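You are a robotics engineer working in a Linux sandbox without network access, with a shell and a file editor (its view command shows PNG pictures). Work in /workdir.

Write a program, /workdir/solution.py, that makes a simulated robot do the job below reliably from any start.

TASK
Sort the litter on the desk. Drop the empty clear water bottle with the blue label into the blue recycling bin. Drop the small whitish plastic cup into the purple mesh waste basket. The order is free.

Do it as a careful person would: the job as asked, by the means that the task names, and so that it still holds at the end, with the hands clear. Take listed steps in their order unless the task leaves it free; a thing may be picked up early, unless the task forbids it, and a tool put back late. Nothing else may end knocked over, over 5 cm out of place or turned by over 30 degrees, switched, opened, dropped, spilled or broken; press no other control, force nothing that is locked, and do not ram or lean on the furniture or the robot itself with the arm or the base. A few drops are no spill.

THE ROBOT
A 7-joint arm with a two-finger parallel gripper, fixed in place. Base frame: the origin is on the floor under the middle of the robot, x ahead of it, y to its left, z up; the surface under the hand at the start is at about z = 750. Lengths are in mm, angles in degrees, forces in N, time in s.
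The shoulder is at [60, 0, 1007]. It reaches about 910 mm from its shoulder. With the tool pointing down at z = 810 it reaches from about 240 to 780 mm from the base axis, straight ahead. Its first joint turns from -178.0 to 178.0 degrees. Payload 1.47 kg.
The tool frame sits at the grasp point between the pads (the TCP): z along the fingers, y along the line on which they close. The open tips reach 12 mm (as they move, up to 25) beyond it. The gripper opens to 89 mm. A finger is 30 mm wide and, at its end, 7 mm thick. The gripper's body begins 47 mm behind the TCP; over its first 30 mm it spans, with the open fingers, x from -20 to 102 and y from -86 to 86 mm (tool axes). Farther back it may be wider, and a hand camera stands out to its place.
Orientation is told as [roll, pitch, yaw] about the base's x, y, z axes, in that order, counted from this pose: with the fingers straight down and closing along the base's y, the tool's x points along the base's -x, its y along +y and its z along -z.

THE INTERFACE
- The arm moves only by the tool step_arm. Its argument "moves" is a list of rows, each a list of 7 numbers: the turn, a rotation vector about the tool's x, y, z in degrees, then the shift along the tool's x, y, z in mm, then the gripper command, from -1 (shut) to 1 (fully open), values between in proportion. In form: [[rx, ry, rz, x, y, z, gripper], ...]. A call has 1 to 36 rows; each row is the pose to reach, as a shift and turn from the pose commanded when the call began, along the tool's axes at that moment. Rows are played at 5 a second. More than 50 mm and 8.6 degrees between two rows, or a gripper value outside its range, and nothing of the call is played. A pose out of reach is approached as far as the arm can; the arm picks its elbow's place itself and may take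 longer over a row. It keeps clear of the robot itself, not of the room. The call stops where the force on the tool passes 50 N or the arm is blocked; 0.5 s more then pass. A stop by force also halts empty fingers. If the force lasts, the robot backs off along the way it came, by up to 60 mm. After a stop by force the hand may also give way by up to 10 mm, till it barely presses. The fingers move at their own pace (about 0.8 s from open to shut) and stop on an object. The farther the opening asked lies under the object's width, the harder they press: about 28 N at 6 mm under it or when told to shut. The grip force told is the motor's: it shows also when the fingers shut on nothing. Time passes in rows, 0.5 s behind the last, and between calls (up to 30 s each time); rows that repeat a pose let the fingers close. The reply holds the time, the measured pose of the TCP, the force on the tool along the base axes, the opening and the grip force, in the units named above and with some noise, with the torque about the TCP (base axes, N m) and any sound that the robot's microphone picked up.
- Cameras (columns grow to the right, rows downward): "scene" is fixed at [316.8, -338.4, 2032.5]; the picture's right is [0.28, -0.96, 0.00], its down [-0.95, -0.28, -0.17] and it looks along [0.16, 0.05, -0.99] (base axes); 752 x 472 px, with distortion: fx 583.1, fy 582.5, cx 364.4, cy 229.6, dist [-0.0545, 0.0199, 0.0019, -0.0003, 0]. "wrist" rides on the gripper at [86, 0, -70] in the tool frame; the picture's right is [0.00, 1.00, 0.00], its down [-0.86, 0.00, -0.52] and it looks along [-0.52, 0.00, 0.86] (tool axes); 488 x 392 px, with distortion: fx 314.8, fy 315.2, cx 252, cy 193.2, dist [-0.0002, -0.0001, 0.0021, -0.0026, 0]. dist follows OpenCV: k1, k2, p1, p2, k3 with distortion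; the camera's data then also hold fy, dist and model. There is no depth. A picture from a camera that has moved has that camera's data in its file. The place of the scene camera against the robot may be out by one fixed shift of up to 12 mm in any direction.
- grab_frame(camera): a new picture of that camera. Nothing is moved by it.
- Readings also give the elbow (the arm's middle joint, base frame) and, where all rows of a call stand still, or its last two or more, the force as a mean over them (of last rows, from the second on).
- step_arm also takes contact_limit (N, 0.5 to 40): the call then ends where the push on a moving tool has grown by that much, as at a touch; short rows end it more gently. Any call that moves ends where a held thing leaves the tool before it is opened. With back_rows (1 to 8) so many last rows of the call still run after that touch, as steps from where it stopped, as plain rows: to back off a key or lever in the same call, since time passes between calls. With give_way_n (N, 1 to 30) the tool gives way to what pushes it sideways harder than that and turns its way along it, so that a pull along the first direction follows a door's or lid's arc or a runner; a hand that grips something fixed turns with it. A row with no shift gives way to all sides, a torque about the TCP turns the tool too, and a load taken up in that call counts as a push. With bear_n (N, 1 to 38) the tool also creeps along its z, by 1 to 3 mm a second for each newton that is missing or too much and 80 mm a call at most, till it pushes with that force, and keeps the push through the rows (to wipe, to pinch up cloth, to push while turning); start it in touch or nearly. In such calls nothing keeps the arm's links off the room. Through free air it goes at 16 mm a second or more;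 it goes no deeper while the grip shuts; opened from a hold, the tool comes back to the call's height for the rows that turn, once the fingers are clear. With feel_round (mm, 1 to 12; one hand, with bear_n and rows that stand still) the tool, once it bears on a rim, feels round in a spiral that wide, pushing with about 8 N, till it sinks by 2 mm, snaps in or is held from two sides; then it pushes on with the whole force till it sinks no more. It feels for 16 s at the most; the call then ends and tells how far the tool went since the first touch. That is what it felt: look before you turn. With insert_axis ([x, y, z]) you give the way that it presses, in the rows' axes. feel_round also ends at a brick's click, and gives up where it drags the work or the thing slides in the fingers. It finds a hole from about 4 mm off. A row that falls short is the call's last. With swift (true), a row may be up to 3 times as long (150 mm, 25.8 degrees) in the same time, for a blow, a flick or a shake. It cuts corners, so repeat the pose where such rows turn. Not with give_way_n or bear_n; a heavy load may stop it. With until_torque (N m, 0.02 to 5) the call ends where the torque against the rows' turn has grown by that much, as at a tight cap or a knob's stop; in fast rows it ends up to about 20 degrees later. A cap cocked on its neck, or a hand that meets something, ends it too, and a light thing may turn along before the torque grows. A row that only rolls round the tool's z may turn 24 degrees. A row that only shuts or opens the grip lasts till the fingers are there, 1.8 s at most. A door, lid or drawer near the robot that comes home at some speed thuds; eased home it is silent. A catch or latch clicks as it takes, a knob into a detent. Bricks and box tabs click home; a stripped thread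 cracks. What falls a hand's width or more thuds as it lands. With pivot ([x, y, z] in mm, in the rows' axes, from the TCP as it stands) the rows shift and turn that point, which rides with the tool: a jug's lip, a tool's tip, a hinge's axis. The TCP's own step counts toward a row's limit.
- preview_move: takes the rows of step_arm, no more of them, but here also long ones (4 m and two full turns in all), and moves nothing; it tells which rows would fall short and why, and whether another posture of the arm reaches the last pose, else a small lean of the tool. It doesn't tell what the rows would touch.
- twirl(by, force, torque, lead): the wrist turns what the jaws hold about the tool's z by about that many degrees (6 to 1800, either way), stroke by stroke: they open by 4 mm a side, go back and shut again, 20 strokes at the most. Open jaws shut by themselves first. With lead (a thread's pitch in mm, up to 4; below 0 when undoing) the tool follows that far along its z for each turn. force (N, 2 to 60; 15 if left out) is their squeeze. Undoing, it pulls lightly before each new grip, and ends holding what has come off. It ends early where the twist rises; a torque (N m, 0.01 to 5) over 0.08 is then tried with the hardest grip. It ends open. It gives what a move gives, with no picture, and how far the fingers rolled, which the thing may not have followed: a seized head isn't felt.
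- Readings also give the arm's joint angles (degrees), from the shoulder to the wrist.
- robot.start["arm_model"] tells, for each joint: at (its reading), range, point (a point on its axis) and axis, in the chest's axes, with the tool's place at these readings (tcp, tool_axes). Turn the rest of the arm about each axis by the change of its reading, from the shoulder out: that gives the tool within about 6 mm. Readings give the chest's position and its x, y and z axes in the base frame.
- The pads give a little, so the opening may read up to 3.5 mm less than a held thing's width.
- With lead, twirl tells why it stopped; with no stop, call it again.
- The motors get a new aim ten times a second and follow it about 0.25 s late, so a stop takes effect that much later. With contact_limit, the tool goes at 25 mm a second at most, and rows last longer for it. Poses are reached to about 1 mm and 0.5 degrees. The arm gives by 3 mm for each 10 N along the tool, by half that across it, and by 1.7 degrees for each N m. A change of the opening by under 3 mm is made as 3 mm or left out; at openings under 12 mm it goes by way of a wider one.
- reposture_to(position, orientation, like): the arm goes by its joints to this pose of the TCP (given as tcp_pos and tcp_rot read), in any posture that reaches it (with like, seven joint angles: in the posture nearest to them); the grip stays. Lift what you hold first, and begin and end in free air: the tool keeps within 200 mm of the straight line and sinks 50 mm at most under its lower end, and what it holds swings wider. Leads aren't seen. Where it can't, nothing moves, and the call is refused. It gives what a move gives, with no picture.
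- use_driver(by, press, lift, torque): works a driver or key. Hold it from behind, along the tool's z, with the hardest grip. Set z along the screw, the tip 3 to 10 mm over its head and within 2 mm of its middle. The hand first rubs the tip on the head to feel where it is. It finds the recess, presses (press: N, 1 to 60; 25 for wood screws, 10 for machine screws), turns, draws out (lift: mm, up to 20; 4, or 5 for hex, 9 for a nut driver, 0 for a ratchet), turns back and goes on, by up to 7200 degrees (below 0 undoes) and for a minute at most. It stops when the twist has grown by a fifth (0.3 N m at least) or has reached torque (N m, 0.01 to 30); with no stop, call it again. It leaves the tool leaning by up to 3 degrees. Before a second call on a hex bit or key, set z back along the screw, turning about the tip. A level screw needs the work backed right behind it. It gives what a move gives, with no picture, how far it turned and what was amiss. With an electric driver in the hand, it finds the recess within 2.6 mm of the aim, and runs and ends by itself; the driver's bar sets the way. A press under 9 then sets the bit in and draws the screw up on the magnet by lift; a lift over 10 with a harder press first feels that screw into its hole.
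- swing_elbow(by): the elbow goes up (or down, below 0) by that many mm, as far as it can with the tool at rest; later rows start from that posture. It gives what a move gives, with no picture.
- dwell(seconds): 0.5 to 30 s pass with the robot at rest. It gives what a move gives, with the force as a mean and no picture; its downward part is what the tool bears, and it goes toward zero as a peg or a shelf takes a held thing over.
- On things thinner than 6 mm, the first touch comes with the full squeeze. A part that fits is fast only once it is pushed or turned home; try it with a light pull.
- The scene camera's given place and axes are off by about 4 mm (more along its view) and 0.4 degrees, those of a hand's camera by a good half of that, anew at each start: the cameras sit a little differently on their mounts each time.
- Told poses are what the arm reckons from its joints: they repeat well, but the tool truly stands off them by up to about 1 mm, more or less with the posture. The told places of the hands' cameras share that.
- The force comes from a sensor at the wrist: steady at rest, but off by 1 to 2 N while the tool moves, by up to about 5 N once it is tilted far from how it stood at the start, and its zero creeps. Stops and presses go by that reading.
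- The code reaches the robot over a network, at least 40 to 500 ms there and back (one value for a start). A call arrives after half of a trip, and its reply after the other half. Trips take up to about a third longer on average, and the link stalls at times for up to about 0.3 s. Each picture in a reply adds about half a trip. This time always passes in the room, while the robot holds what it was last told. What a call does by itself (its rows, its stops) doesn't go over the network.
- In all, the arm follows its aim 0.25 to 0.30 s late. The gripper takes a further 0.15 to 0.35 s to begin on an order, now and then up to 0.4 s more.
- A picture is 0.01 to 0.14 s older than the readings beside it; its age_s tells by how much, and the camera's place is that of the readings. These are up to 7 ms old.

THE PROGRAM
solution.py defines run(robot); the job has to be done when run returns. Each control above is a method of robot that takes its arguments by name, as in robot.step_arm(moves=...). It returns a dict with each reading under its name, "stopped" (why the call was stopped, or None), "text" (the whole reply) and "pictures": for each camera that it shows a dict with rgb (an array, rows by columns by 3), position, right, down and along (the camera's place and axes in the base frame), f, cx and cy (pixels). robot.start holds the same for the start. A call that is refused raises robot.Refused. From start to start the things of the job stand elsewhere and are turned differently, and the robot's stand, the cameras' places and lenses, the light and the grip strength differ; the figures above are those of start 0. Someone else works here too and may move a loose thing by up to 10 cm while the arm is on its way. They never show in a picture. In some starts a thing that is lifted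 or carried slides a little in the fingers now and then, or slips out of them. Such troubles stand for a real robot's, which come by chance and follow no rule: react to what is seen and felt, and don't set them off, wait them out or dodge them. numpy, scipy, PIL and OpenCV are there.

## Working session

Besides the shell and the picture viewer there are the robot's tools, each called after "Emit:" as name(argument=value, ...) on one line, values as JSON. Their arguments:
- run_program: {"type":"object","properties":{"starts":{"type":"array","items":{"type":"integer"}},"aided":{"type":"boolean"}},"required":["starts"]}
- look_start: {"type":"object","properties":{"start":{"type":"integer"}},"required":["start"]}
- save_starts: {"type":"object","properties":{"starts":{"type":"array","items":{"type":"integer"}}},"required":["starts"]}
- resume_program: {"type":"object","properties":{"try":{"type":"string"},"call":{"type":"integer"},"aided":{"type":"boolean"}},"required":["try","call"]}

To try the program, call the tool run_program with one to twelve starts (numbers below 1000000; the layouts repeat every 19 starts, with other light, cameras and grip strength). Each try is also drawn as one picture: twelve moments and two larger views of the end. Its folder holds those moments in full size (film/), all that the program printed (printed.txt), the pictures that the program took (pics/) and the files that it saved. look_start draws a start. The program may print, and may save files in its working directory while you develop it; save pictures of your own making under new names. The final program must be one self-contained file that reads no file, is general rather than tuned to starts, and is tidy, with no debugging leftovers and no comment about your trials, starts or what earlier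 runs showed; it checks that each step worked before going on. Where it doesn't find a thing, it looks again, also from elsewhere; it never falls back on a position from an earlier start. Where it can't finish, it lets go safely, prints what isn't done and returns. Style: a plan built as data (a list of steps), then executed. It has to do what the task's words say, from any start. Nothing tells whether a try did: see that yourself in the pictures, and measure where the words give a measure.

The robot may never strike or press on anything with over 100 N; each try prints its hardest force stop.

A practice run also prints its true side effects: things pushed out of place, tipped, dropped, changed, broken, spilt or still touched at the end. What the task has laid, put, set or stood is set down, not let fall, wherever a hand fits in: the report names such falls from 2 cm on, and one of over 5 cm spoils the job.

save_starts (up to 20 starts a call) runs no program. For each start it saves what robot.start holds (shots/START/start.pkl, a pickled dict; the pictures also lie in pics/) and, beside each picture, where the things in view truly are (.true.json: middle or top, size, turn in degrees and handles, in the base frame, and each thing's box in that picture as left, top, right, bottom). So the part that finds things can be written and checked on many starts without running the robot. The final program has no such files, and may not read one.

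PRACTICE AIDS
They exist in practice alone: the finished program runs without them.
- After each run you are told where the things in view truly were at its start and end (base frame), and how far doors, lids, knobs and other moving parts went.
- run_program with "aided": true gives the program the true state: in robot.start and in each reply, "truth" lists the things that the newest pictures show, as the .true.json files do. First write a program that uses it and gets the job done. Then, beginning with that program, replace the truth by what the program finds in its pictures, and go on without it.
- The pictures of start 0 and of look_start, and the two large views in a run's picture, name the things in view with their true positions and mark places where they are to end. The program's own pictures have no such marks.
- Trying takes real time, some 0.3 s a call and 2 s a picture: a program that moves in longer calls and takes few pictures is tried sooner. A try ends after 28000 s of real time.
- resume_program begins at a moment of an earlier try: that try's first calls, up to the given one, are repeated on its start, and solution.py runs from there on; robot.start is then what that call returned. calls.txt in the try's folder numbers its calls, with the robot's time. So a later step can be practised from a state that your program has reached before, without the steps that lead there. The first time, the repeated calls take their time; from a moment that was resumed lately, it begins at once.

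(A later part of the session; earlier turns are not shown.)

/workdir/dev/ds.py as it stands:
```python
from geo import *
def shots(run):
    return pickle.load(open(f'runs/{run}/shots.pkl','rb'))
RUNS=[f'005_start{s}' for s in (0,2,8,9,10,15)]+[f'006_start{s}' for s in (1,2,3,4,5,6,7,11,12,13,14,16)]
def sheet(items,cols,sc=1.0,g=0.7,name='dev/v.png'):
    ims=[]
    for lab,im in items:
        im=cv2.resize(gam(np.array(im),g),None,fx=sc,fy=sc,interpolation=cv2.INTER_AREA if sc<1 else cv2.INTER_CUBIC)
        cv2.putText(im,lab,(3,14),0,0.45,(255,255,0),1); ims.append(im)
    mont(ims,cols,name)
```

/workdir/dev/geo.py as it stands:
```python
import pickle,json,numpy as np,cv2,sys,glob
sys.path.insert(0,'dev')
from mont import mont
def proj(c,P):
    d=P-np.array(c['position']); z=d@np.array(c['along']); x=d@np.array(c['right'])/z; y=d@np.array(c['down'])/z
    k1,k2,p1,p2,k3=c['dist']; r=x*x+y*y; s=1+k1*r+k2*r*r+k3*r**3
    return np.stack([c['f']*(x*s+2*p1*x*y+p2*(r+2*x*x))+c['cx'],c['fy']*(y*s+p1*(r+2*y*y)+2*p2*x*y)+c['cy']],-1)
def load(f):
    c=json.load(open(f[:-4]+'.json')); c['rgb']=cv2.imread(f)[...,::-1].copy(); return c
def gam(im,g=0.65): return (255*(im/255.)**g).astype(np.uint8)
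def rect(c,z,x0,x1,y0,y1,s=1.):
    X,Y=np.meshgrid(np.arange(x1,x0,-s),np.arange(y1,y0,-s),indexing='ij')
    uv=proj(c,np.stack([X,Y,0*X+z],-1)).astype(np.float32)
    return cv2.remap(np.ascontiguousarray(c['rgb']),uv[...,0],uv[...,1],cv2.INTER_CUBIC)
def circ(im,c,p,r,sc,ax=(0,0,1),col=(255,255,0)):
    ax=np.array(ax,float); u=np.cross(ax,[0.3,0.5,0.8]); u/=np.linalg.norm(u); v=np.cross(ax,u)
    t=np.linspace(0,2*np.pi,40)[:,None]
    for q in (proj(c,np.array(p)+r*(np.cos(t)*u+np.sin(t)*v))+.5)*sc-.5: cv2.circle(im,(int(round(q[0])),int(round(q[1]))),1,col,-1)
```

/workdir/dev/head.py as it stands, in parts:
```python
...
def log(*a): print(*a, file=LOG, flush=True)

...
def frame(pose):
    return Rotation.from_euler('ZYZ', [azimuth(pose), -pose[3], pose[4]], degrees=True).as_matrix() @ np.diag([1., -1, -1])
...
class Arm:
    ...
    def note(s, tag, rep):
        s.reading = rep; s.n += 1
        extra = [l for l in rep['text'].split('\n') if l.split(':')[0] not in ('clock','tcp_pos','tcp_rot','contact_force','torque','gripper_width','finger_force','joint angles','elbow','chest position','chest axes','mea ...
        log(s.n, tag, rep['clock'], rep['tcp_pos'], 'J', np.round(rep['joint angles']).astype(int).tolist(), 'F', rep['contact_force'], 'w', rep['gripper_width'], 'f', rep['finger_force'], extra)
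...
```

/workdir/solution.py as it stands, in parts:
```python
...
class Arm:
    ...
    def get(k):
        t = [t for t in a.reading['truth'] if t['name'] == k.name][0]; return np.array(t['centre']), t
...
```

View /workdir/dev/v.png

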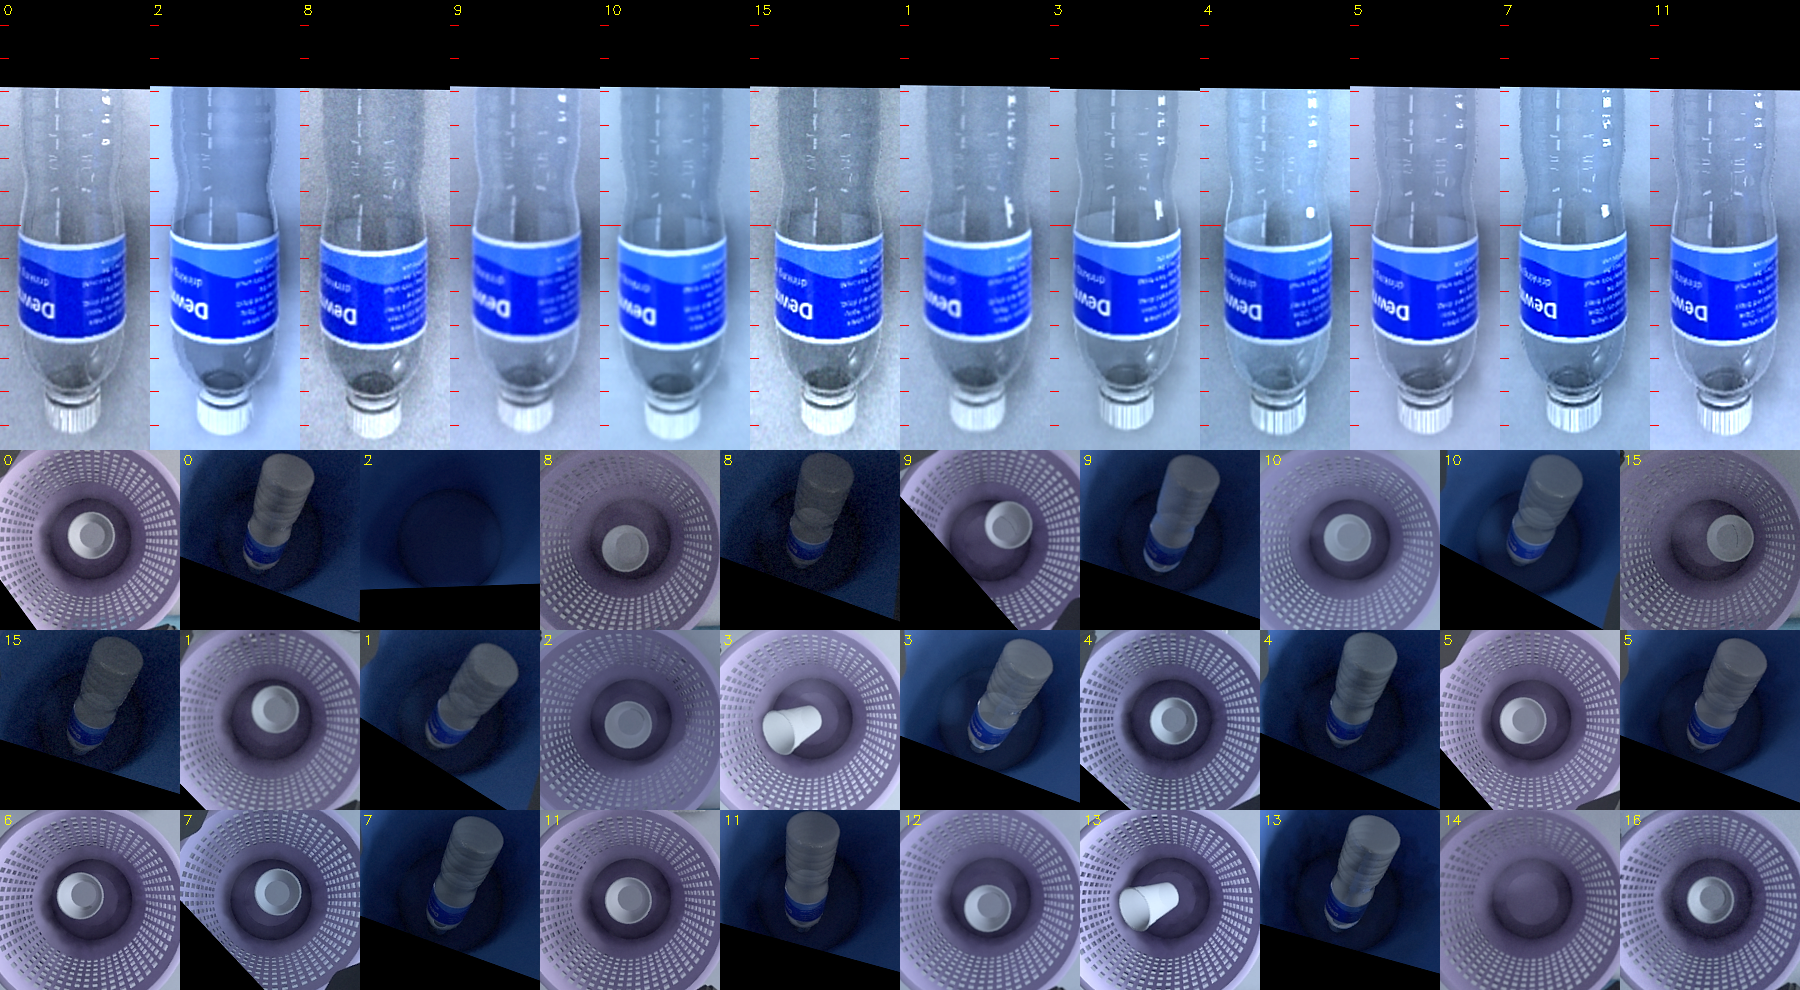

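```bash
cd /workdir; cat > dev/x.py <<'E'
from ds import *
np.set_printoptions(precision=2,suppress=True,linewidth=200)
def samp(c,P):
    uv=proj(c,P); im=cv2.GaussianBlur(np.array(c['rgb'],np.float32),(0,0),1.2)
    ok=(uv[:,0]>2)&(uv[:,0]<485)&(uv[:,1]>2)&(uv[:,1]<250)
    u=uv[ok].astype(int); return np.log(im[u[:,1],u[:,0]]+4)
def ch(L): return np.stack([L[...,0]-L[...,1],L[...,2]-L[...,1],L[...,1]],-1)
t=np.linspace(0,6.28,60); C=np.stack([np.cos(t),np.sin(t),0*t],-1)
for r in RUNS:
    S=[s for s in shots(r) if s['tag'] in('high',)]
    W=[]
    for s in S:
        L=np.log(cv2.GaussianBlur(np.array(s['pic']['rgb'],np.float32),(0,0),1.2)+4)[:250].reshape(-1,3); L=L[L[:,1]>np.median(L[:,1])]; W.append(np.median(L,0))
    w=np.median(W,0); T=S[-1]['T']; out=[]
    for k,rad,z in (('recycling bin',100,1020),('waste basket',100,993)):
        L=np.vstack([samp(s['pic'],np.array([*T[k]['centre'][:2],z])+rad*C) for s in S]); q=ch(L-w); out.append(np.percentile(q[:,:2],[15,50],axis=0).T.ravel()); out.append(np.median(q[:,2]).round(1))
    p=np.array(T['empty water bottle']['centre']); L=np.vstack([samp(s['pic'],p+np.array([[-x,y,15] for x in range(12,50,4) for y in (-15,0,15)])) for s in S]); out.append(np.median(ch(L-w),0))
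    print(r[9:].ljust(2),ch(w),np.ptp(ch(np.array(W)),axis=0),*out)
E
python3 dev/x.py
```

```text
0  [-0.08  0.13  4.71] [0.03 0.02 0.08] [-0.66 -0.55  0.59  0.72] -1.7 [0.15 0.15 0.15 0.16] -0.2 [-0.36  0.86 -0.82]
2  [-0.14  0.21  4.73] [0.01 0.03 0.31] [-0.66 -0.61  0.61  0.7 ] -1.7 [0.13 0.14 0.22 0.23] -0.5 [-0.6   0.65 -1.16]
8  [-0.06  0.11  4.62] [0.03 0.09 0.15] [-0.69 -0.57  0.59  0.68] -1.6 [0.12 0.14 0.23 0.26] -0.5 [-0.42  0.9  -0.83]
9  [-0.08  0.15  4.68] [0.01 0.01 0.21] [-0.67 -0.57  0.66  0.79] -2.0 [0.11 0.11 0.2  0.21] -0.3 [-0.36  0.88 -0.97]
10 [-0.16  0.17  4.9 ] [0.02 0.03 0.22] [-0.69 -0.61  0.58  0.63] -1.6 [0.11 0.13 0.24 0.26] -0.6 [-0.36  0.83 -0.62]
15 [-0.09  0.1   4.65] [0.01 0.03 0.04] [-0.7  -0.6   0.61  0.7 ] -1.6 [0.11 0.12 0.23 0.26] -0.5 [-0.44  0.91 -0.77]
1  [-0.11  0.13  4.81] [0.03 0.02 0.16] [-0.67 -0.59  0.55  0.7 ] -1.8 [0.13 0.15 0.23 0.27] -0.6 [-0.35  0.83 -0.61]
2  [-0.14  0.21  4.73] [0.01 0.03 0.31] [-0.66 -0.61  0.61  0.7 ] -1.7 [0.13 0.14 0.22 0.23] -0.5 [-0.6   0.65 -1.16]
3  [-0.12  0.13  5.11] [0.01 0.   0.15] [-0.67 -0.54  0.53  0.61] -1.5 [0.13 0.14 0.19 0.23] -0.4 [-0.3   0.78 -0.7 ]
4  [-0.15  0.15  4.66] [0.07 0.09 0.19] [-0.73 -0.64  0.65  0.8 ] -1.7 [0.1  0.11 0.25 0.29] -0.5 [-0.38  0.87 -0.95]
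5  [-0.08  0.15  4.82] [0.   0.   0.09] [-0.67 -0.61  0.6   0.7 ] -1.6 [0.15 0.18 0.26 0.33] -0.9 [-0.41  0.89 -0.88]
6  [-0.09  0.15  4.63] [0.03 0.01 0.54] [-0.64 -0.59  0.59  0.69] -1.6 [0.12 0.13 0.18 0.23] -0.2 [-0.39  0.85 -0.75]
7  [-0.17  0.21  4.7 ] [0.03 0.05 0.12] [-0.67 -0.6   0.59  0.74] -1.8 [0.12 0.14 0.22 0.29] -0.9 [-0.43  0.89 -0.91]
11 [-0.1   0.17  4.74] [0.   0.   0.32] [-0.7  -0.54  0.61  0.77] -2.0 [0.14 0.15 0.16 0.23] -0.3 [-0.44  0.89 -0.97]
12 [-0.12  0.19  4.67] [0.02 0.02 0.18] [-0.68 -0.62  0.57  0.7 ] -1.6 [0.11 0.12 0.16 0.22] -0.1 [-0.33  0.71 -0.61]
13 [-0.1   0.15  4.77] [0.06 0.05 0.38] [-0.75 -0.61  0.72  0.86] -1.9 [0.08 0.1  0.08 0.25] -0.1 [-0.4   0.91 -1.11]
14 [-0.09  0.19  4.57] [0.01 0.05 0.21] [-0.64 -0.55  0.53  0.71] -1.7 [0.12 0.13 0.19 0.21] -0.2 [-0.36  0.86 -0.84]
16 [-0.14  0.18  4.52] [0.01 0.03 0.44] [-0.71 -0.52  0.52  0.74] -1.7 [0.12 0.13 0.19 0.21] 0.0 [-0.41  0.88 -0.91]
```

```bash
cd /workdir; python3 - <<'E'
import pickle,numpy as np
for s in range(0,19,2):
    d=pickle.load(open(f'shots/{s}/start.pkl','rb')); print(s,d['tcp_pos'],d['tcp_rot'],np.round(d['joint angles']).astype(int).tolist())
print(d['arm_model'])
E
grep -l "left the tool" runs/00[456]*/log.txt runs/00[456]*/printed.txt 2>/dev/null; grep -h -B3 -A3 "left the tool" runs/00[56]*/log.txt | cut -c1-250 | head -40; grep -h refused runs/007*/log.txt | head -3
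```

```text
0 [319.2, 28.2, 1289.5] [-0.1, 0.0, 0.1] [75, -34, -31, 82, -21, 126, -144]
2 [306.3, -92.8, 1304.8] [0.0, 0.0, 0.0] [-41, -22, 11, 78, 5, 124, 153]
4 [351.8, -208.5, 1236.1] [0.0, 0.0, 0.0] [-33, -14, -2, 86, 0, 108, 145]
6 [294.6, -201.7, 1260.1] [-0.1, -0.1, -0.1] [-34, -20, -4, 87, -2, 113, 141]
8 [313.4, -340.4, 1210.9] [0.0, 0.0, 0.0] [-53, -4, 0, 80, 0, 103, 127]
10 [320.2, 12.9, 1304.7] [0.0, 0.0, 0.0] [96, -40, -34, 75, -31, 136, -134]
12 [443.5, 193.9, 1243.4] [-0.1, 0.0, -0.1] [29, 1, -2, 68, 0, 110, -153]
14 [391.4, 14.4, 1254.0] [0.0, 0.0, 0.0] [108, -47, -42, 81, -40, 130, -133]
16 [272.1, -260.4, 1260.3] [0.1, 0.0, 0.0] [-49, -15, -1, 82, 0, 113, 130]
18 [318.9, 26.3, 1290.3] [-0.1, -0.4, -0.1] [94, -42, -33, 80, -30, 132, -132]
{'at': [94.49, -41.66, -32.6, 80.46, -29.6, 132.32, -131.92], 'range': [[-175.0, 175.0], [-116.0, 118.0], [-175.0, 175.0], [-3.0, 181.0], [-175.0, 175.0], [-95.0, 178.0], [-175.0, 175.0]], 'point': [[60.0, 0.0, 0.0], [60.0, 0.0, 0.0], [75.2, -194.2, 218.9], [100.9, -159.0, 248.3], [266.3, -29.7, 529.7], [266.3, -29.7, 529.7], [317.9, 26.6, 433.0]], 'axis': [[0.0, 0.0, 1.0], [-0.9969, -0.0783, 0.0], [0.052, -0.6627, 0.7471], [-0.8713, 0.3354, 0.3582], [0.4898, 0.5505, 0.6761], [-0.743, 0.6692, -0.0066], [0.0074, -0.0017, -1.0]], 'slides': [False, False, False, False, False, False, False], 'tcp': [319.0, 26.3, 283.2], 'tool_axes': [[-1.0, 0.0016, -0.0074], [0.0016, 1.0, -0.0017], [0.0074, -0.0017, -1.0]]}
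runs/005_start2/log.txt
runs/006_start14/log.txt
34 grip 63.0 52.0 [388.0, 145.4, 816.7] J [8, -5, 16, 151, 3, 34, -92] F [-0.1, 0.1, 1.0] w 64.5 f 2.3 []
35 lift 53.7 [387.7, 144.6, 865.5] J [9, -13, 15, 148, 5, 44, -94] F [-0.1, -0.1, -0.2] w 64.0 f 2.3 []
36   look held [('ic cup', [388.0, 143.0, 839.0], 85.0, 0), ('bottle', [610.0, 219.0, 781.0], 89.0, 90)]
37 raise 56.5 [388.6, 144.6, 1085.9] J [8, -24, 13, 120, 5, 83, -95] F [0.1, 0.3, 0.4] w 63.7 f 1.7 ['stopped in row 8: the held thing left the tool; the commanded pose is now the measured one']
SLIPPED
38   look slipped [('ic cup', [387.0, 143.0, 1057.0], 88.0, 3), ('bottle', [610.0, 219.0, 781.0], 89.0, 90)]
39 grip 89.0 58.8 [389.1, 144.6, 1085.9] J [8, -24, 13, 120, 5, 83, -95] F [0.0, -0.1, -0.3] w 88.8 f 0.1 ['heard: thud, thud']
--
28   look at ([518.0, 269.0, 790.0], -90.0, 0) ([710.0, 269.0, 781.0], 89.0, 90)
29 grip 68.0 50.6 [517.4, 268.7, 819.0] J [5, 25, 27, 113, -16, 45, 10] F [0.2, -0.2, 0.0] w 68.0 f 0.0 []
30 grip 62.0 52.4 [517.7, 269.0, 820.2] J [5, 25, 27, 113, -16, 45, 10] F [-0.7, -0.8, 3.6] w 61.3 f 23.0 []
31 lift 53.7 [517.4, 268.5, 827.6] J [5, 24, 27, 113, -15, 47, 11] F [0.1, 0.0, 0.1] w 62.4 f 0.1 ['heard: crack', 'stopped in row 1: the held thing left the tool; the commanded pose is now the measured one']
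32   look event ([518.0, 269.0, 790.0], -90.0, 0) ([710.0, 269.0, 781.0], 89.0, 90)
33 dwell 56.6 [517.5, 268.7, 827.7] J [5, 24, 27, 113, -15, 47, 11] F [0.1, -0.2, -0.2] w 62.4 f 0.1 []
34   look event ([518.0, 269.0, 790.0], -90.0, 0) ([710.0, 269.0, 781.0], 89.0, 90)
```

```bash
mkdir -p /workdir/dev/src; cd /workdir; cat > dev/src/1_things.py <<'E'
"""Sort the litter on a desk: the cup into the waste basket, the bottle into the recycling bin.

Each thing is a body of revolution, found by fitting its outline and colour to the wrist
camera's pictures. Grasps and drops are chosen among many candidates by the room that they
leave for the hand and the arm. Units are mm, degrees, N and s, in the robot's base frame.
"""
from dataclasses import dataclass
from itertools import product

import cv2
import numpy as np
from scipy.spatial.transform import Rotation

DESK = 750.0
UP = np.array([0.0, 0.0, 1.0])


class Setback(Exception):
    """A step did not work."""


def unit(vectors):
    return vectors / np.maximum(np.linalg.norm(vectors, axis=-1, keepdims=True), 1e-9)


def combinations(*values):
    """Every combination of the given values, one to a row."""
    return np.stack(np.meshgrid(*values, indexing="ij"), -1).reshape(-1, len(values)).astype(float)


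# ---------------------------------------------------------------- the things


@dataclass(frozen=True)
class Kind:
    """A body of revolution. Circles are given as (place along the axis, radius)."""

    name: str
    colour: str
    profile: tuple  # circles that make up its wall
    rims: tuple     # circles seen as an edge all round
    bands: tuple    # circles seen as an edge on the near side only
    marks: tuple    # circles that show its colour
    rests: tuple    # how it can rest, likeliest first: (height of its origin, slope of its axis)


CUP = Kind("plastic cup", "pale", profile=((-40, 22), (40, 33)),
           rims=((40, 32.3), (-40, 22)), bands=(), marks=((-40, 18), (-15, 12)),
           rests=((40, 90), (27.3, 7.8), (40, -90)))
BOTTLE = Kind("water bottle", "blue",
              profile=((-140, 31), (-75, 31), (-55, 28), (-30, 31.5), (30, 31.5), (42, 28),
                       (55, 21), (63, 14), (70, 15.5), (84, 15.5)),
              rims=(), bands=((-27, 31.5), (27, 31.5), (70, 15.5), (84, 15.5)),
              marks=((-12, 18), (12, 18)), rests=((31.5, 0),))
BIN = Kind("recycling bin", "blue", profile=((0, 98), (270, 120)),
           rims=((270, 119),), bands=(), marks=((270, 108), (270, 60)), rests=((0, 90),))
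BASKET = Kind("waste basket", "purple", profile=((0, 78), (243, 110)),
              rims=((243, 110),), bands=(), marks=((243, 104), (243, 98)), rests=((0, 90),))
CONTAINERS = (BIN, BASKET)


@dataclass(frozen=True)
class Body:
    """A thing in its place."""

    kind: Kind
    origin: np.ndarray
    axis: np.ndarray

    def circles(self, circles, count=16):
        """Points on some of its circles."""
        u = unit(np.cross(self.axis, [0.48, 0.6, 0.64]))
        angle = np.linspace(0, 2 * np.pi, count, endpoint=False)[:, None]
        spokes = np.cos(angle) * u + np.sin(angle) * np.cross(self.axis, u)
        return np.vstack([self.origin + s * self.axis + r * spokes for s, r in circles])

    def surface(self):
        return self.circles(self.kind.profile)

    def distance(self, points):
        """From the points to its wall; a container is hollow, anything else solid."""
        places, radii = np.array(self.kind.profile, float).T
        s = (points - self.origin) @ self.axis
        side = np.linalg.norm(points - self.origin - s[..., None] * self.axis, axis=-1)
        side -= np.interp(s, places, radii)
        if self.kind in CONTAINERS:
            side = np.abs(side) - 4
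        end = np.maximum(s - places[-1], places[0] - s)
        outside = np.hypot(np.maximum(side, 0), np.maximum(end, 0))
        return outside + np.minimum(np.maximum(side, end), 0)

    def gap(self, other):
        """How far it is from another sighting of the same thing, at its worse end."""
        return max(np.linalg.norm(self.origin - other.origin + s * (self.axis - other.axis))
                   for s in (-40, 40))

E
cat > dev/src/2_seeing.py <<'E'

# ---------------------------------------------------------------- seeing

DESK_AREA = ((220, 840), (-800, 480))
LEAST_FIT = 0.42


def log_colours(picture):
    return np.log(cv2.GaussianBlur(np.asarray(picture, np.float32), (0, 0), 1.2) + 4)


def desk_colour(pictures):
    """The colour of the desk, which fills the brighter half of the pictures."""
    pixels = np.vstack([log_colours(picture["rgb"]).reshape(-1, 3) for picture in pictures])
    return np.median(pixels[pixels[:, 1] > np.median(pixels[:, 1])], axis=0)


def edge_directions(rgb):
    """The doubled angle of the edge at each pixel, as a vector that is short where in doubt."""
    grey = np.sqrt(rgb.mean(axis=2) + 10)
    detail = cv2.GaussianBlur(grey, (0, 0), 0.9) - cv2.GaussianBlur(grey, (0, 0), 4)
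    dx, dy = (cv2.Sobel(detail, cv2.CV_32F, *order, scale=1 / 8) for order in ((1, 0), (0, 1)))
    tensor = np.dstack([dy * dy - dx * dx, -2 * dx * dy, dx * dx + dy * dy])
    tensor = cv2.GaussianBlur(tensor, (0, 0), 1.1)
    grain = np.percentile(tensor[..., 2], 30)
    return tensor[..., :2] / (tensor[..., 2:] + 2 * grain + 3e-5)


class View:
    """A picture, reduced to its edge directions and colours."""

    def __init__(self, picture, white, covers):
        self.eye = np.array(picture["position"], float)
        self.axes = np.array([picture["right"], picture["down"], picture["along"]], float)
        self.lens = np.array([[picture["f"], 0, picture["cx"]],
                              [0, picture.get("fy", picture["f"]), picture["cy"]], [0, 0, 1]])
        rgb = cv2.undistort(np.asarray(picture["rgb"], np.float32), self.lens,
                            np.array(picture.get("dist", [0.0] * 5), float))
        red, green, blue = np.moveaxis(log_colours(rgb) - white, 2, 0)
        warm, cool = red - green, blue - green
        self.colours = {
            "blue": cool - warm > 0.6,
            "purple": (warm + cool > 0.17) & (warm > 0.03) & (cool > 0.06) & (warm < 0.4),
            "pale": (np.abs(warm) < 0.16) & (np.abs(cool) < 0.16) & (green > -1.0)}
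        self.edges = edge_directions(rgb)
        self.open = np.zeros(rgb.shape[:2], np.float32)
        self.open[6:-6, 6:-6] = 1
        for points in covers:
            self.open *= 1 - self.region(points)

    def project(self, points):
        seen = (points - self.eye) @ (self.lens @ self.axes).T
        return (seen[..., :2] / np.maximum(seen[..., 2:], 1)).astype(np.float32)

    def region(self, points):
        """The pixels that the hull of the points covers."""
        mask = np.zeros(self.edges.shape[:2], np.uint8)
        ahead = points[(points - self.eye) @ self.axes[2] > 5]
        if len(ahead) > 2:
            cv2.fillConvexPoly(mask, cv2.convexHull(self.project(ahead).astype(np.int32)), 1)
        return mask

    def on_body(self, origins, axes, s, r, angle):
        """Pixels of points on many bodies, with the angle counted from the side facing the eye."""
        across = unit(np.cross(axes, self.eye - origins))
        frames = np.stack([axes, np.cross(across, axes), across], 1)
        local = np.stack(np.broadcast_arrays(s, r * np.cos(angle), r * np.sin(angle)), -1)
        return self.project(origins[:, None] + local @ frames)

    def colour_votes(self, kind, origins, axes, unhidden):
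        """For each placing: how many of its marks show its colour, and how many are in view."""
        s, r, angle = np.array([(*mark, a) for mark in kind.marks for a in np.arange(6) * np.pi / 3]).T
        layers = np.dstack([self.colours[kind.colour] * unhidden, unhidden])
        return cv2.remap(layers, self.on_body(origins, axes, s, r, angle), None, cv2.INTER_LINEAR).sum(1)

    def outline(self, kind, origins, axes):
        """For each placing: the ends of short pieces of its outline, and which of them exist."""
        rise = np.sum((self.eye - origins) * axes, 1, keepdims=True)
        away = np.linalg.norm(self.eye - origins - rise * axes, axis=1, keepdims=True) + 1e-6
        parts = []
        for s, r in kind.rims + kind.bands:
            angle = np.linspace(0, 2 * np.pi, int(r / 2) + 14)
            pixels = self.on_body(origins, axes, s, r, angle)
            shown = (np.cos((angle[1:] + angle[:-1]) / 2) > r / away) | ((s, r) in kind.rims)
            parts.append((pixels[:, :-1], pixels[:, 1:], shown))
        for (s0, r0), (s1, r1) in zip(kind.profile, kind.profile[1:]):
            grazing = (r0 + (r1 - r0) / (s1 - s0) * (rise - s0)) / away
            s, r = np.linspace((s0, r0), (s1, r1), int(min((s1 - s0) / 14, 6)) + 2).T
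            for side in (-1, 1):
                pixels = self.on_body(origins, axes, s, r, side * np.arccos(np.clip(grazing, -1, 1)))
                parts.append((pixels[:, :-1], pixels[:, 1:], (np.abs(grazing) < 1) & (s[1:] > s0)))
        return [np.concatenate(part, 1) for part in zip(*parts)]

    def edge_votes(self, kind, origins, axes, unhidden):
        """For each placing: the length of outline that edges follow, in view, and in all."""
        starts, ends, shown = self.outline(kind, origins, axes)
        layers = np.dstack([self.edges * unhidden[..., None], unhidden])
        found = cv2.remap(layers, (starts + ends) / 2, None, cv2.INTER_LINEAR)
        dx, dy = np.moveaxis(ends - starts, 2, 0)
        length = np.hypot(dx, dy) + 1e-6
        along = (found[..., 0] * (dx * dx - dy * dy) + found[..., 1] * 2 * dx * dy) / length
        followed, in_view, whole = ((v * shown).sum(1) for v in (along, found[..., 2] * length, length))
        return np.stack([followed, in_view], 1) / whole[:, None]


def fits(kind, origins, axes, views, masks):
    """How well each placing of a thing agrees with the views, from 0 to 1."""
    scores = np.zeros(len(origins))
    for first in range(0, len(origins), 4000):
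        batch = np.arange(first, min(first + 4000, len(origins)))
        coloured, marked = sum(view.colour_votes(kind, origins[batch], axes[batch], mask)
                               for view, mask in zip(views, masks)).T
        share = coloured / np.maximum(marked, 4)
        batch, share = batch[share > 0.55], share[share > 0.55]
        if len(batch):
            followed, in_view = sum(view.edge_votes(kind, origins[batch], axes[batch], mask)
                                    for view, mask in zip(views, masks)).T
            scores[batch] = followed / np.maximum(in_view + 0.15, 0.75) * np.minimum(share + 0.2, 1)
    return scores


def best_fit(kind, rest, views, masks, area, step):
    """The best placing of a thing that rests in a given way: a coarse grid, then finer ones."""
    height, slope = rest[0], np.radians(rest[1])
    turn = 0 if abs(rest[1]) == 90 else 12
    trials = combinations(*(np.arange(low, high + 1, step) for low, high in area),
                          np.arange(0, 360, turn or 360))
    nudges = np.unique(combinations(*[(-1, 0, 1)] * 3) * (step, step, turn), axis=0)
    for scale in (0.5, 0.25, 0.25, 0.12, 0.06):
        yaw = np.radians(trials[:, 2])
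        origins = np.column_stack([trials[:, :2], np.full(len(trials), DESK + height)])
        axes = np.column_stack([np.cos(slope) * np.cos(yaw), np.cos(slope) * np.sin(yaw),
                                np.full(len(trials), np.sin(slope))])
        scores = fits(kind, origins, axes, views, masks)
        order = np.argsort(-scores)[:40]
        trials = np.unique((trials[order, None] + scale * nudges).reshape(-1, 3), axis=0)
    return scores[order[0]], Body(kind, origins[order[0]], axes[order[0]])

E
cat > dev/p1.py <<'E'
import sys,time; sys.path.insert(0,'dev')
from ds import *
exec(open('dev/src/1_things.py').read()+open('dev/src/2_seeing.py').read())
NAME={CUP:'plastic cup',BOTTLE:'empty water bottle',BIN:'recycling bin',BASKET:'waste basket'}
def truth(T,kind):
    t=T[NAME[kind]]; c=np.array(t['centre'],float)
    if kind in CONTAINERS: return Body(kind,np.array([*c[:2],DESK]),UP)
    if kind is CUP: return Body(kind,c,UP)
    ax=np.array([-np.sin(np.radians(t['yaw'])),np.cos(np.radians(t['yaw'])),0]); return Body(kind,c+30*ax,ax)
def covers(c,w):
    # tool frame from the camera
    r,d,a=(np.array(c[k]) for k in('right','down','along')); z=-0.52*d+0.86*a; z/=np.linalg.norm(z); x=np.cross(r,z); R=np.stack([x,r,z],1); p=np.array(c['position'])-R@[86,0,-70]
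    out=[]
    for s in(-1,1):
        out.append(p+np.vstack([combinations((-18,18),(s*(w/2-3),s*(w/2+14)),(20,)),combinations((-22,24),(s*(w/2-3),s*(w/2+26)),(-25,)),combinations((-22,24),(s*(w/2-3),s*95),(-55,))])@R.T)
    return out
def draw(v,pic,bodies):
    im=gam(np.array(pic['rgb'])); im[v.open==0]//=2
    for b in bodies:
        A,B,sh=v.outline(b.kind,b.origin[None],b.axis[None])
        for q in ((A+B)/2)[sh]:
            if np.abs(q).max()<2000: cv2.circle(im,tuple(int(round(x)) for x in q),1,(255,255,0),-1)
    return im
if __name__=='__main__':
  for r in RUNS:
    S=shots(r); hi=[s for s in S if s['tag']=='high']; lo=[s for s in S if s['tag']=='low']
    white=desk_colour([s['pic'] for s in hi]); V=[View(s['pic'],white,covers(s['pic'],s['width'])) for s in hi+lo]; T=lo[-1]['T']; out=[]; t0=time.time(); found=[]
    for kind,step in ((BIN,6),(BASKET,6),(BOTTLE,6),(CUP,4)):
        masks=[v.open*np.prod([1-v.region(b.surface()) for b in found if b.kind in CONTAINERS and kind not in CONTAINERS]+[np.ones_like(v.open)],0) for v in V]
        if kind is BOTTLE: area=((480,800),(0,400))
        else: area=DESK_AREA
        sc,b=best_fit(kind,kind.rests[0],V,masks,area,step); found.append(b); tb=truth(T,kind)
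        m2=[m*(1-v.region(tb.circles([(s,r+12) for s,r in kind.profile]))) for m,v in zip(masks,V)]
        s2,b2=best_fit(kind,kind.rests[0],V,m2,area,step)
        out.append('%.2f/%.2f %s%s'%(sc,s2,(b.origin-tb.origin)[:2].round(0).astype(int),' %.0f'%np.degrees(np.arccos(np.clip(b.axis@tb.axis,-1,1))) if kind is BOTTLE else ''))
    print(r[9:].ljust(2),' | '.join(out),'%.0fs'%(time.time()-t0),flush=True)
    if r=='005_start8': sheet([('',draw(v,s['pic'],found)) for v,s in zip(V,hi+lo)],3,g=1)
E
python3 dev/p1.py
```

```text
0  0.84/0.00 [2 0] | 0.56/0.00 [ 5 -3] | 0.50/0.00 [3 1] 1 | 0.74/0.35 [2 0] 6s
2  0.88/0.00 [-2  0] | 0.72/0.00 [ 2 -1] | 0.63/0.00 [1 2] 1 | 0.72/0.55 [-2  0] 6s
8  0.74/0.00 [-2  2] | 0.62/0.00 [ 5 -3] | 0.51/0.00 [0 0] 1 | 0.46/0.33 [0 3] 6s
9  0.83/0.00 [ 3 -3] | 0.20/0.00 [-17  83] | 0.51/0.00 [7 1] 1 | 0.74/0.35 [ 3 -1] 6s
10 0.92/0.00 [-3  2] | 0.69/0.00 [0 3] | 0.59/0.00 [0 2] 1 | 0.64/0.43 [-3  2] 6s
15 0.76/0.00 [-1  0] | 0.58/0.00 [ 4 -6] | 0.53/0.00 [ 0 -1] 1 | 0.47/0.42 [-1  2] 6s
1  0.89/0.00 [ 0 -2] | 0.65/0.00 [ 2 -6] | 0.52/0.00 [ 4 -2] 1 | 0.71/0.32 [ 1 -1] 6s
2  0.88/0.00 [-2  0] | 0.73/0.00 [ 2 -1] | 0.63/0.00 [1 2] 1 | 0.72/0.54 [-2  0] 6s
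3  0.91/0.00 [-2  0] | 0.81/0.00 [ 2 -2] | 0.55/0.00 [ 3 -1] 1 | 0.77/0.52 [2 3] 6s
4  0.86/0.00 [0 0] | 0.63/0.00 [ 0 -2] | 0.49/0.00 [4 0] 1 | 0.76/0.51 [1 0] 6s
5  0.85/0.00 [-3 -2] | 0.55/0.00 [-4  2] | 0.59/0.00 [ 0 -1] 1 | 0.75/0.42 [0 0] 6s
6  0.91/0.00 [-2 -1] | 0.83/0.00 [-2 -3] | 0.52/0.00 [ 1 -5] 1 | 0.77/0.53 [0 0] 6s
7  0.87/0.00 [0 0] | 0.19/0.00 [-16  70] | 0.58/0.00 [4 2] 1 | 0.78/0.38 [0 2] 6s
11 0.84/0.00 [-2  0] | 0.77/0.00 [-1 -1] | 0.54/0.00 [ 0 -1] 1 | 0.76/0.49 [-1  1] 6s
12 0.88/0.00 [1 2] | 0.75/0.00 [ 5 -1] | 0.55/0.00 [3 4] 1 | 0.75/0.60 [-1  5] 6s
13 0.85/0.00 [0 0] | 0.78/0.00 [1 1] | 0.56/0.00 [1 5] 1 | 0.77/0.54 [-2  3] 6s
14 0.81/0.00 [-2 -1] | 0.72/0.00 [ 0 -2] | 0.52/0.00 [ 4 -3] 1 | 0.72/0.49 [ 2 -1] 6s
16 0.81/0.00 [ 1 -2] | 0.70/0.00 [ 0 -2] | 0.37/0.00 [ 2 -2] 0 | 0.66/0.28 [1 1] 6s
```

View /workdir/dev/v.png

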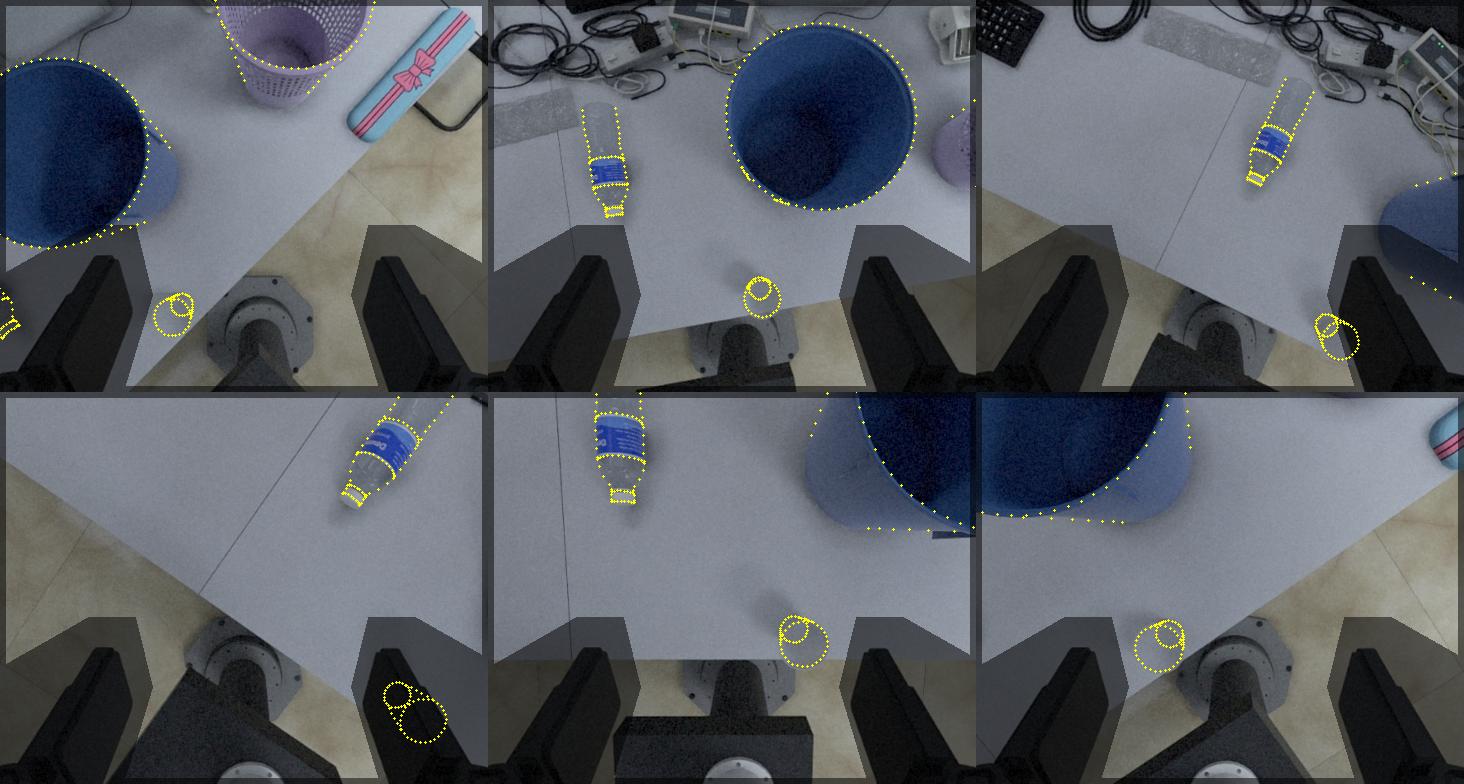

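```bash
cd /workdir; cat > dev/p2.py <<'E'
from p1 import *
it=[]
for r in RUNS:
    S=shots(r); hi=[s for s in S if s['tag']=='high']; lo=[s for s in S if s['tag']=='low']
    white=desk_colour([s['pic'] for s in hi]); V=[View(s['pic'],white,covers(s['pic'],s['width'])) for s in hi+lo]; T=lo[-1]['T']; out=[]
    others=[truth(T,k) for k in(BIN,BASKET,BOTTLE)]
    def masks(V,extra=[]): return [v.open*np.prod([1-v.region(p) for p in [b.surface() for b in others]+extra],0).astype(np.float32) for v in V]
    tb=truth(T,CUP)
    s2,b2=best_fit(CUP,CUP.rests[0],V,masks(V,[tb.circles([(s,r+12) for s,r in CUP.profile])]),DESK_AREA,4); out.append('false %.2f %s'%(s2,b2.origin[:2].round()))
    for s in S:
        if s['tag'] in('top','near1000','near880') and s['cam']=='wrist' and np.linalg.norm(s['pose'][:2]-np.array(s['T']['plastic cup']['centre'][:2]))<110 and s['T']['plastic cup']['tilt']<5 and s['n']<35:
            v=[View(s['pic'],white,covers(s['pic'],s['width']))]; tb=truth(s['T'],CUP); area=[(c-120,c+120) for c in s['pose'][:2]]
            sc,b=best_fit(CUP,CUP.rests[0],v,masks(v),area,2)
            s2,b2=best_fit(CUP,CUP.rests[0],v,masks(v,[tb.circles([(s,r+5) for s,r in CUP.profile])]),area,2)
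            out.append('%s %.2f/%.2f %s'%(s['tag'][-3:],sc,s2,(b.origin-tb.origin)[:2].round(0).astype(int)))
    print(r[9:].ljust(2),' | '.join(out[:5]),flush=True)
E
python3 dev/p2.py
```

```text
0  false 0.35 [ 831. -584.] | top 0.73/0.14 [1 1] | 000 0.67/0.25 [1 2] | 880 0.56/0.21 [1 2]
2  false 0.53 [ 448. -523.] | top 0.68/0.26 [-2 -1] | 000 0.69/0.26 [-2  0] | 880 0.53/0.22 [3 8] | top 0.68/0.24 [-2  0]
8  false 0.33 [ 824. -576.] | top 0.46/0.13 [-1  2] | 000 0.47/0.21 [-2  0] | 880 0.38/0.16 [-3  0]
9  false 0.32 [ 656. -116.] | top 0.73/0.15 [-2 -2] | 000 0.71/0.12 [-1  0] | 880 0.57/0.15 [-2 -2] | top 0.76/0.14 [-2 -4]
10 false 0.42 [ 627. -269.] | top 0.72/0.13 [-5  0] | 000 0.66/0.18 [-4 -1] | 880 0.55/0.17 [-2 -2] | top 0.57/0.12 [-3  2]
15 false 0.39 [ 736. -167.] | top 0.45/0.13 [ 0 -1] | 000 0.42/0.13 [ 1 -2] | 880 0.34/0.14 [-2 -2]
1  false 0.32 [ 758. -522.] | top 0.70/0.25 [1 0] | 000 0.66/0.25 [ 2 -1] | 880 0.60/0.41 [18 -9] | top 0.67/0.21 [1 0]
2  false 0.53 [ 449. -523.] | top 0.69/0.25 [-2  1] | 000 0.66/0.26 [-2  0] | 880 0.63/0.19 [0 1] | top 0.54/0.26 [-2  1]
3  false 0.47 [ 470. -443.] | top 0.78/0.16 [0 2] | 000 0.74/0.24 [1 0] | 880 0.65/0.28 [2 0]
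4  false 0.52 [ 560. -202.] | top 0.76/0.25 [ 0 -1] | 000 0.71/0.19 [ 0 -2] | 880 0.64/0.30 [ 0 -2]
5  false 0.42 [ 828. -574.] | top 0.78/0.16 [2 2] | 000 0.75/0.15 [0 1] | 880 0.66/0.37 [-8 22] | top 0.72/0.22 [1 2]
6  false 0.54 [ 475. -389.] | top 0.77/0.24 [-2 -2] | 000 0.73/0.25 [-2 -2] | 880 0.65/0.20 [ 0 -2]
7  false 0.39 [ 563. -149.] | top 0.73/0.19 [0 2] | 000 0.71/0.23 [-1  3] | 880 0.68/0.31 [0 2]
11 false 0.51 [ 523. -440.] | top 0.77/0.16 [ 2 -2] | 000 0.74/0.13 [2 0] | 880 0.70/0.18 [ 5 -6] | top 0.74/0.12 [2 1]
12 false 0.53 [ 472. -466.] | top 0.77/0.25 [-2  3] | 000 0.74/0.26 [-1  3] | 880 0.65/0.19 [-1  4]
13 false 0.54 [ 532. -134.] | top 0.77/0.24 [-2  3] | 000 0.72/0.26 [-1  2] | 880 0.68/0.20 [-1  2]
14 false 0.47 [ 558. -317.] | top 0.67/0.18 [ 1 -2] | 000 0.62/0.19 [ 0 -2] | 880 0.52/0.23 [ 0 -3] | top 0.63/0.17 [ 1 -2]
16 false 0.28 [ 820. -138.] | top 0.74/0.14 [-1  0] | 000 0.71/0.14 [-2  0] | 880 0.64/0.14 [-1  2] | top 0.74/0.15 [-1  0]
```

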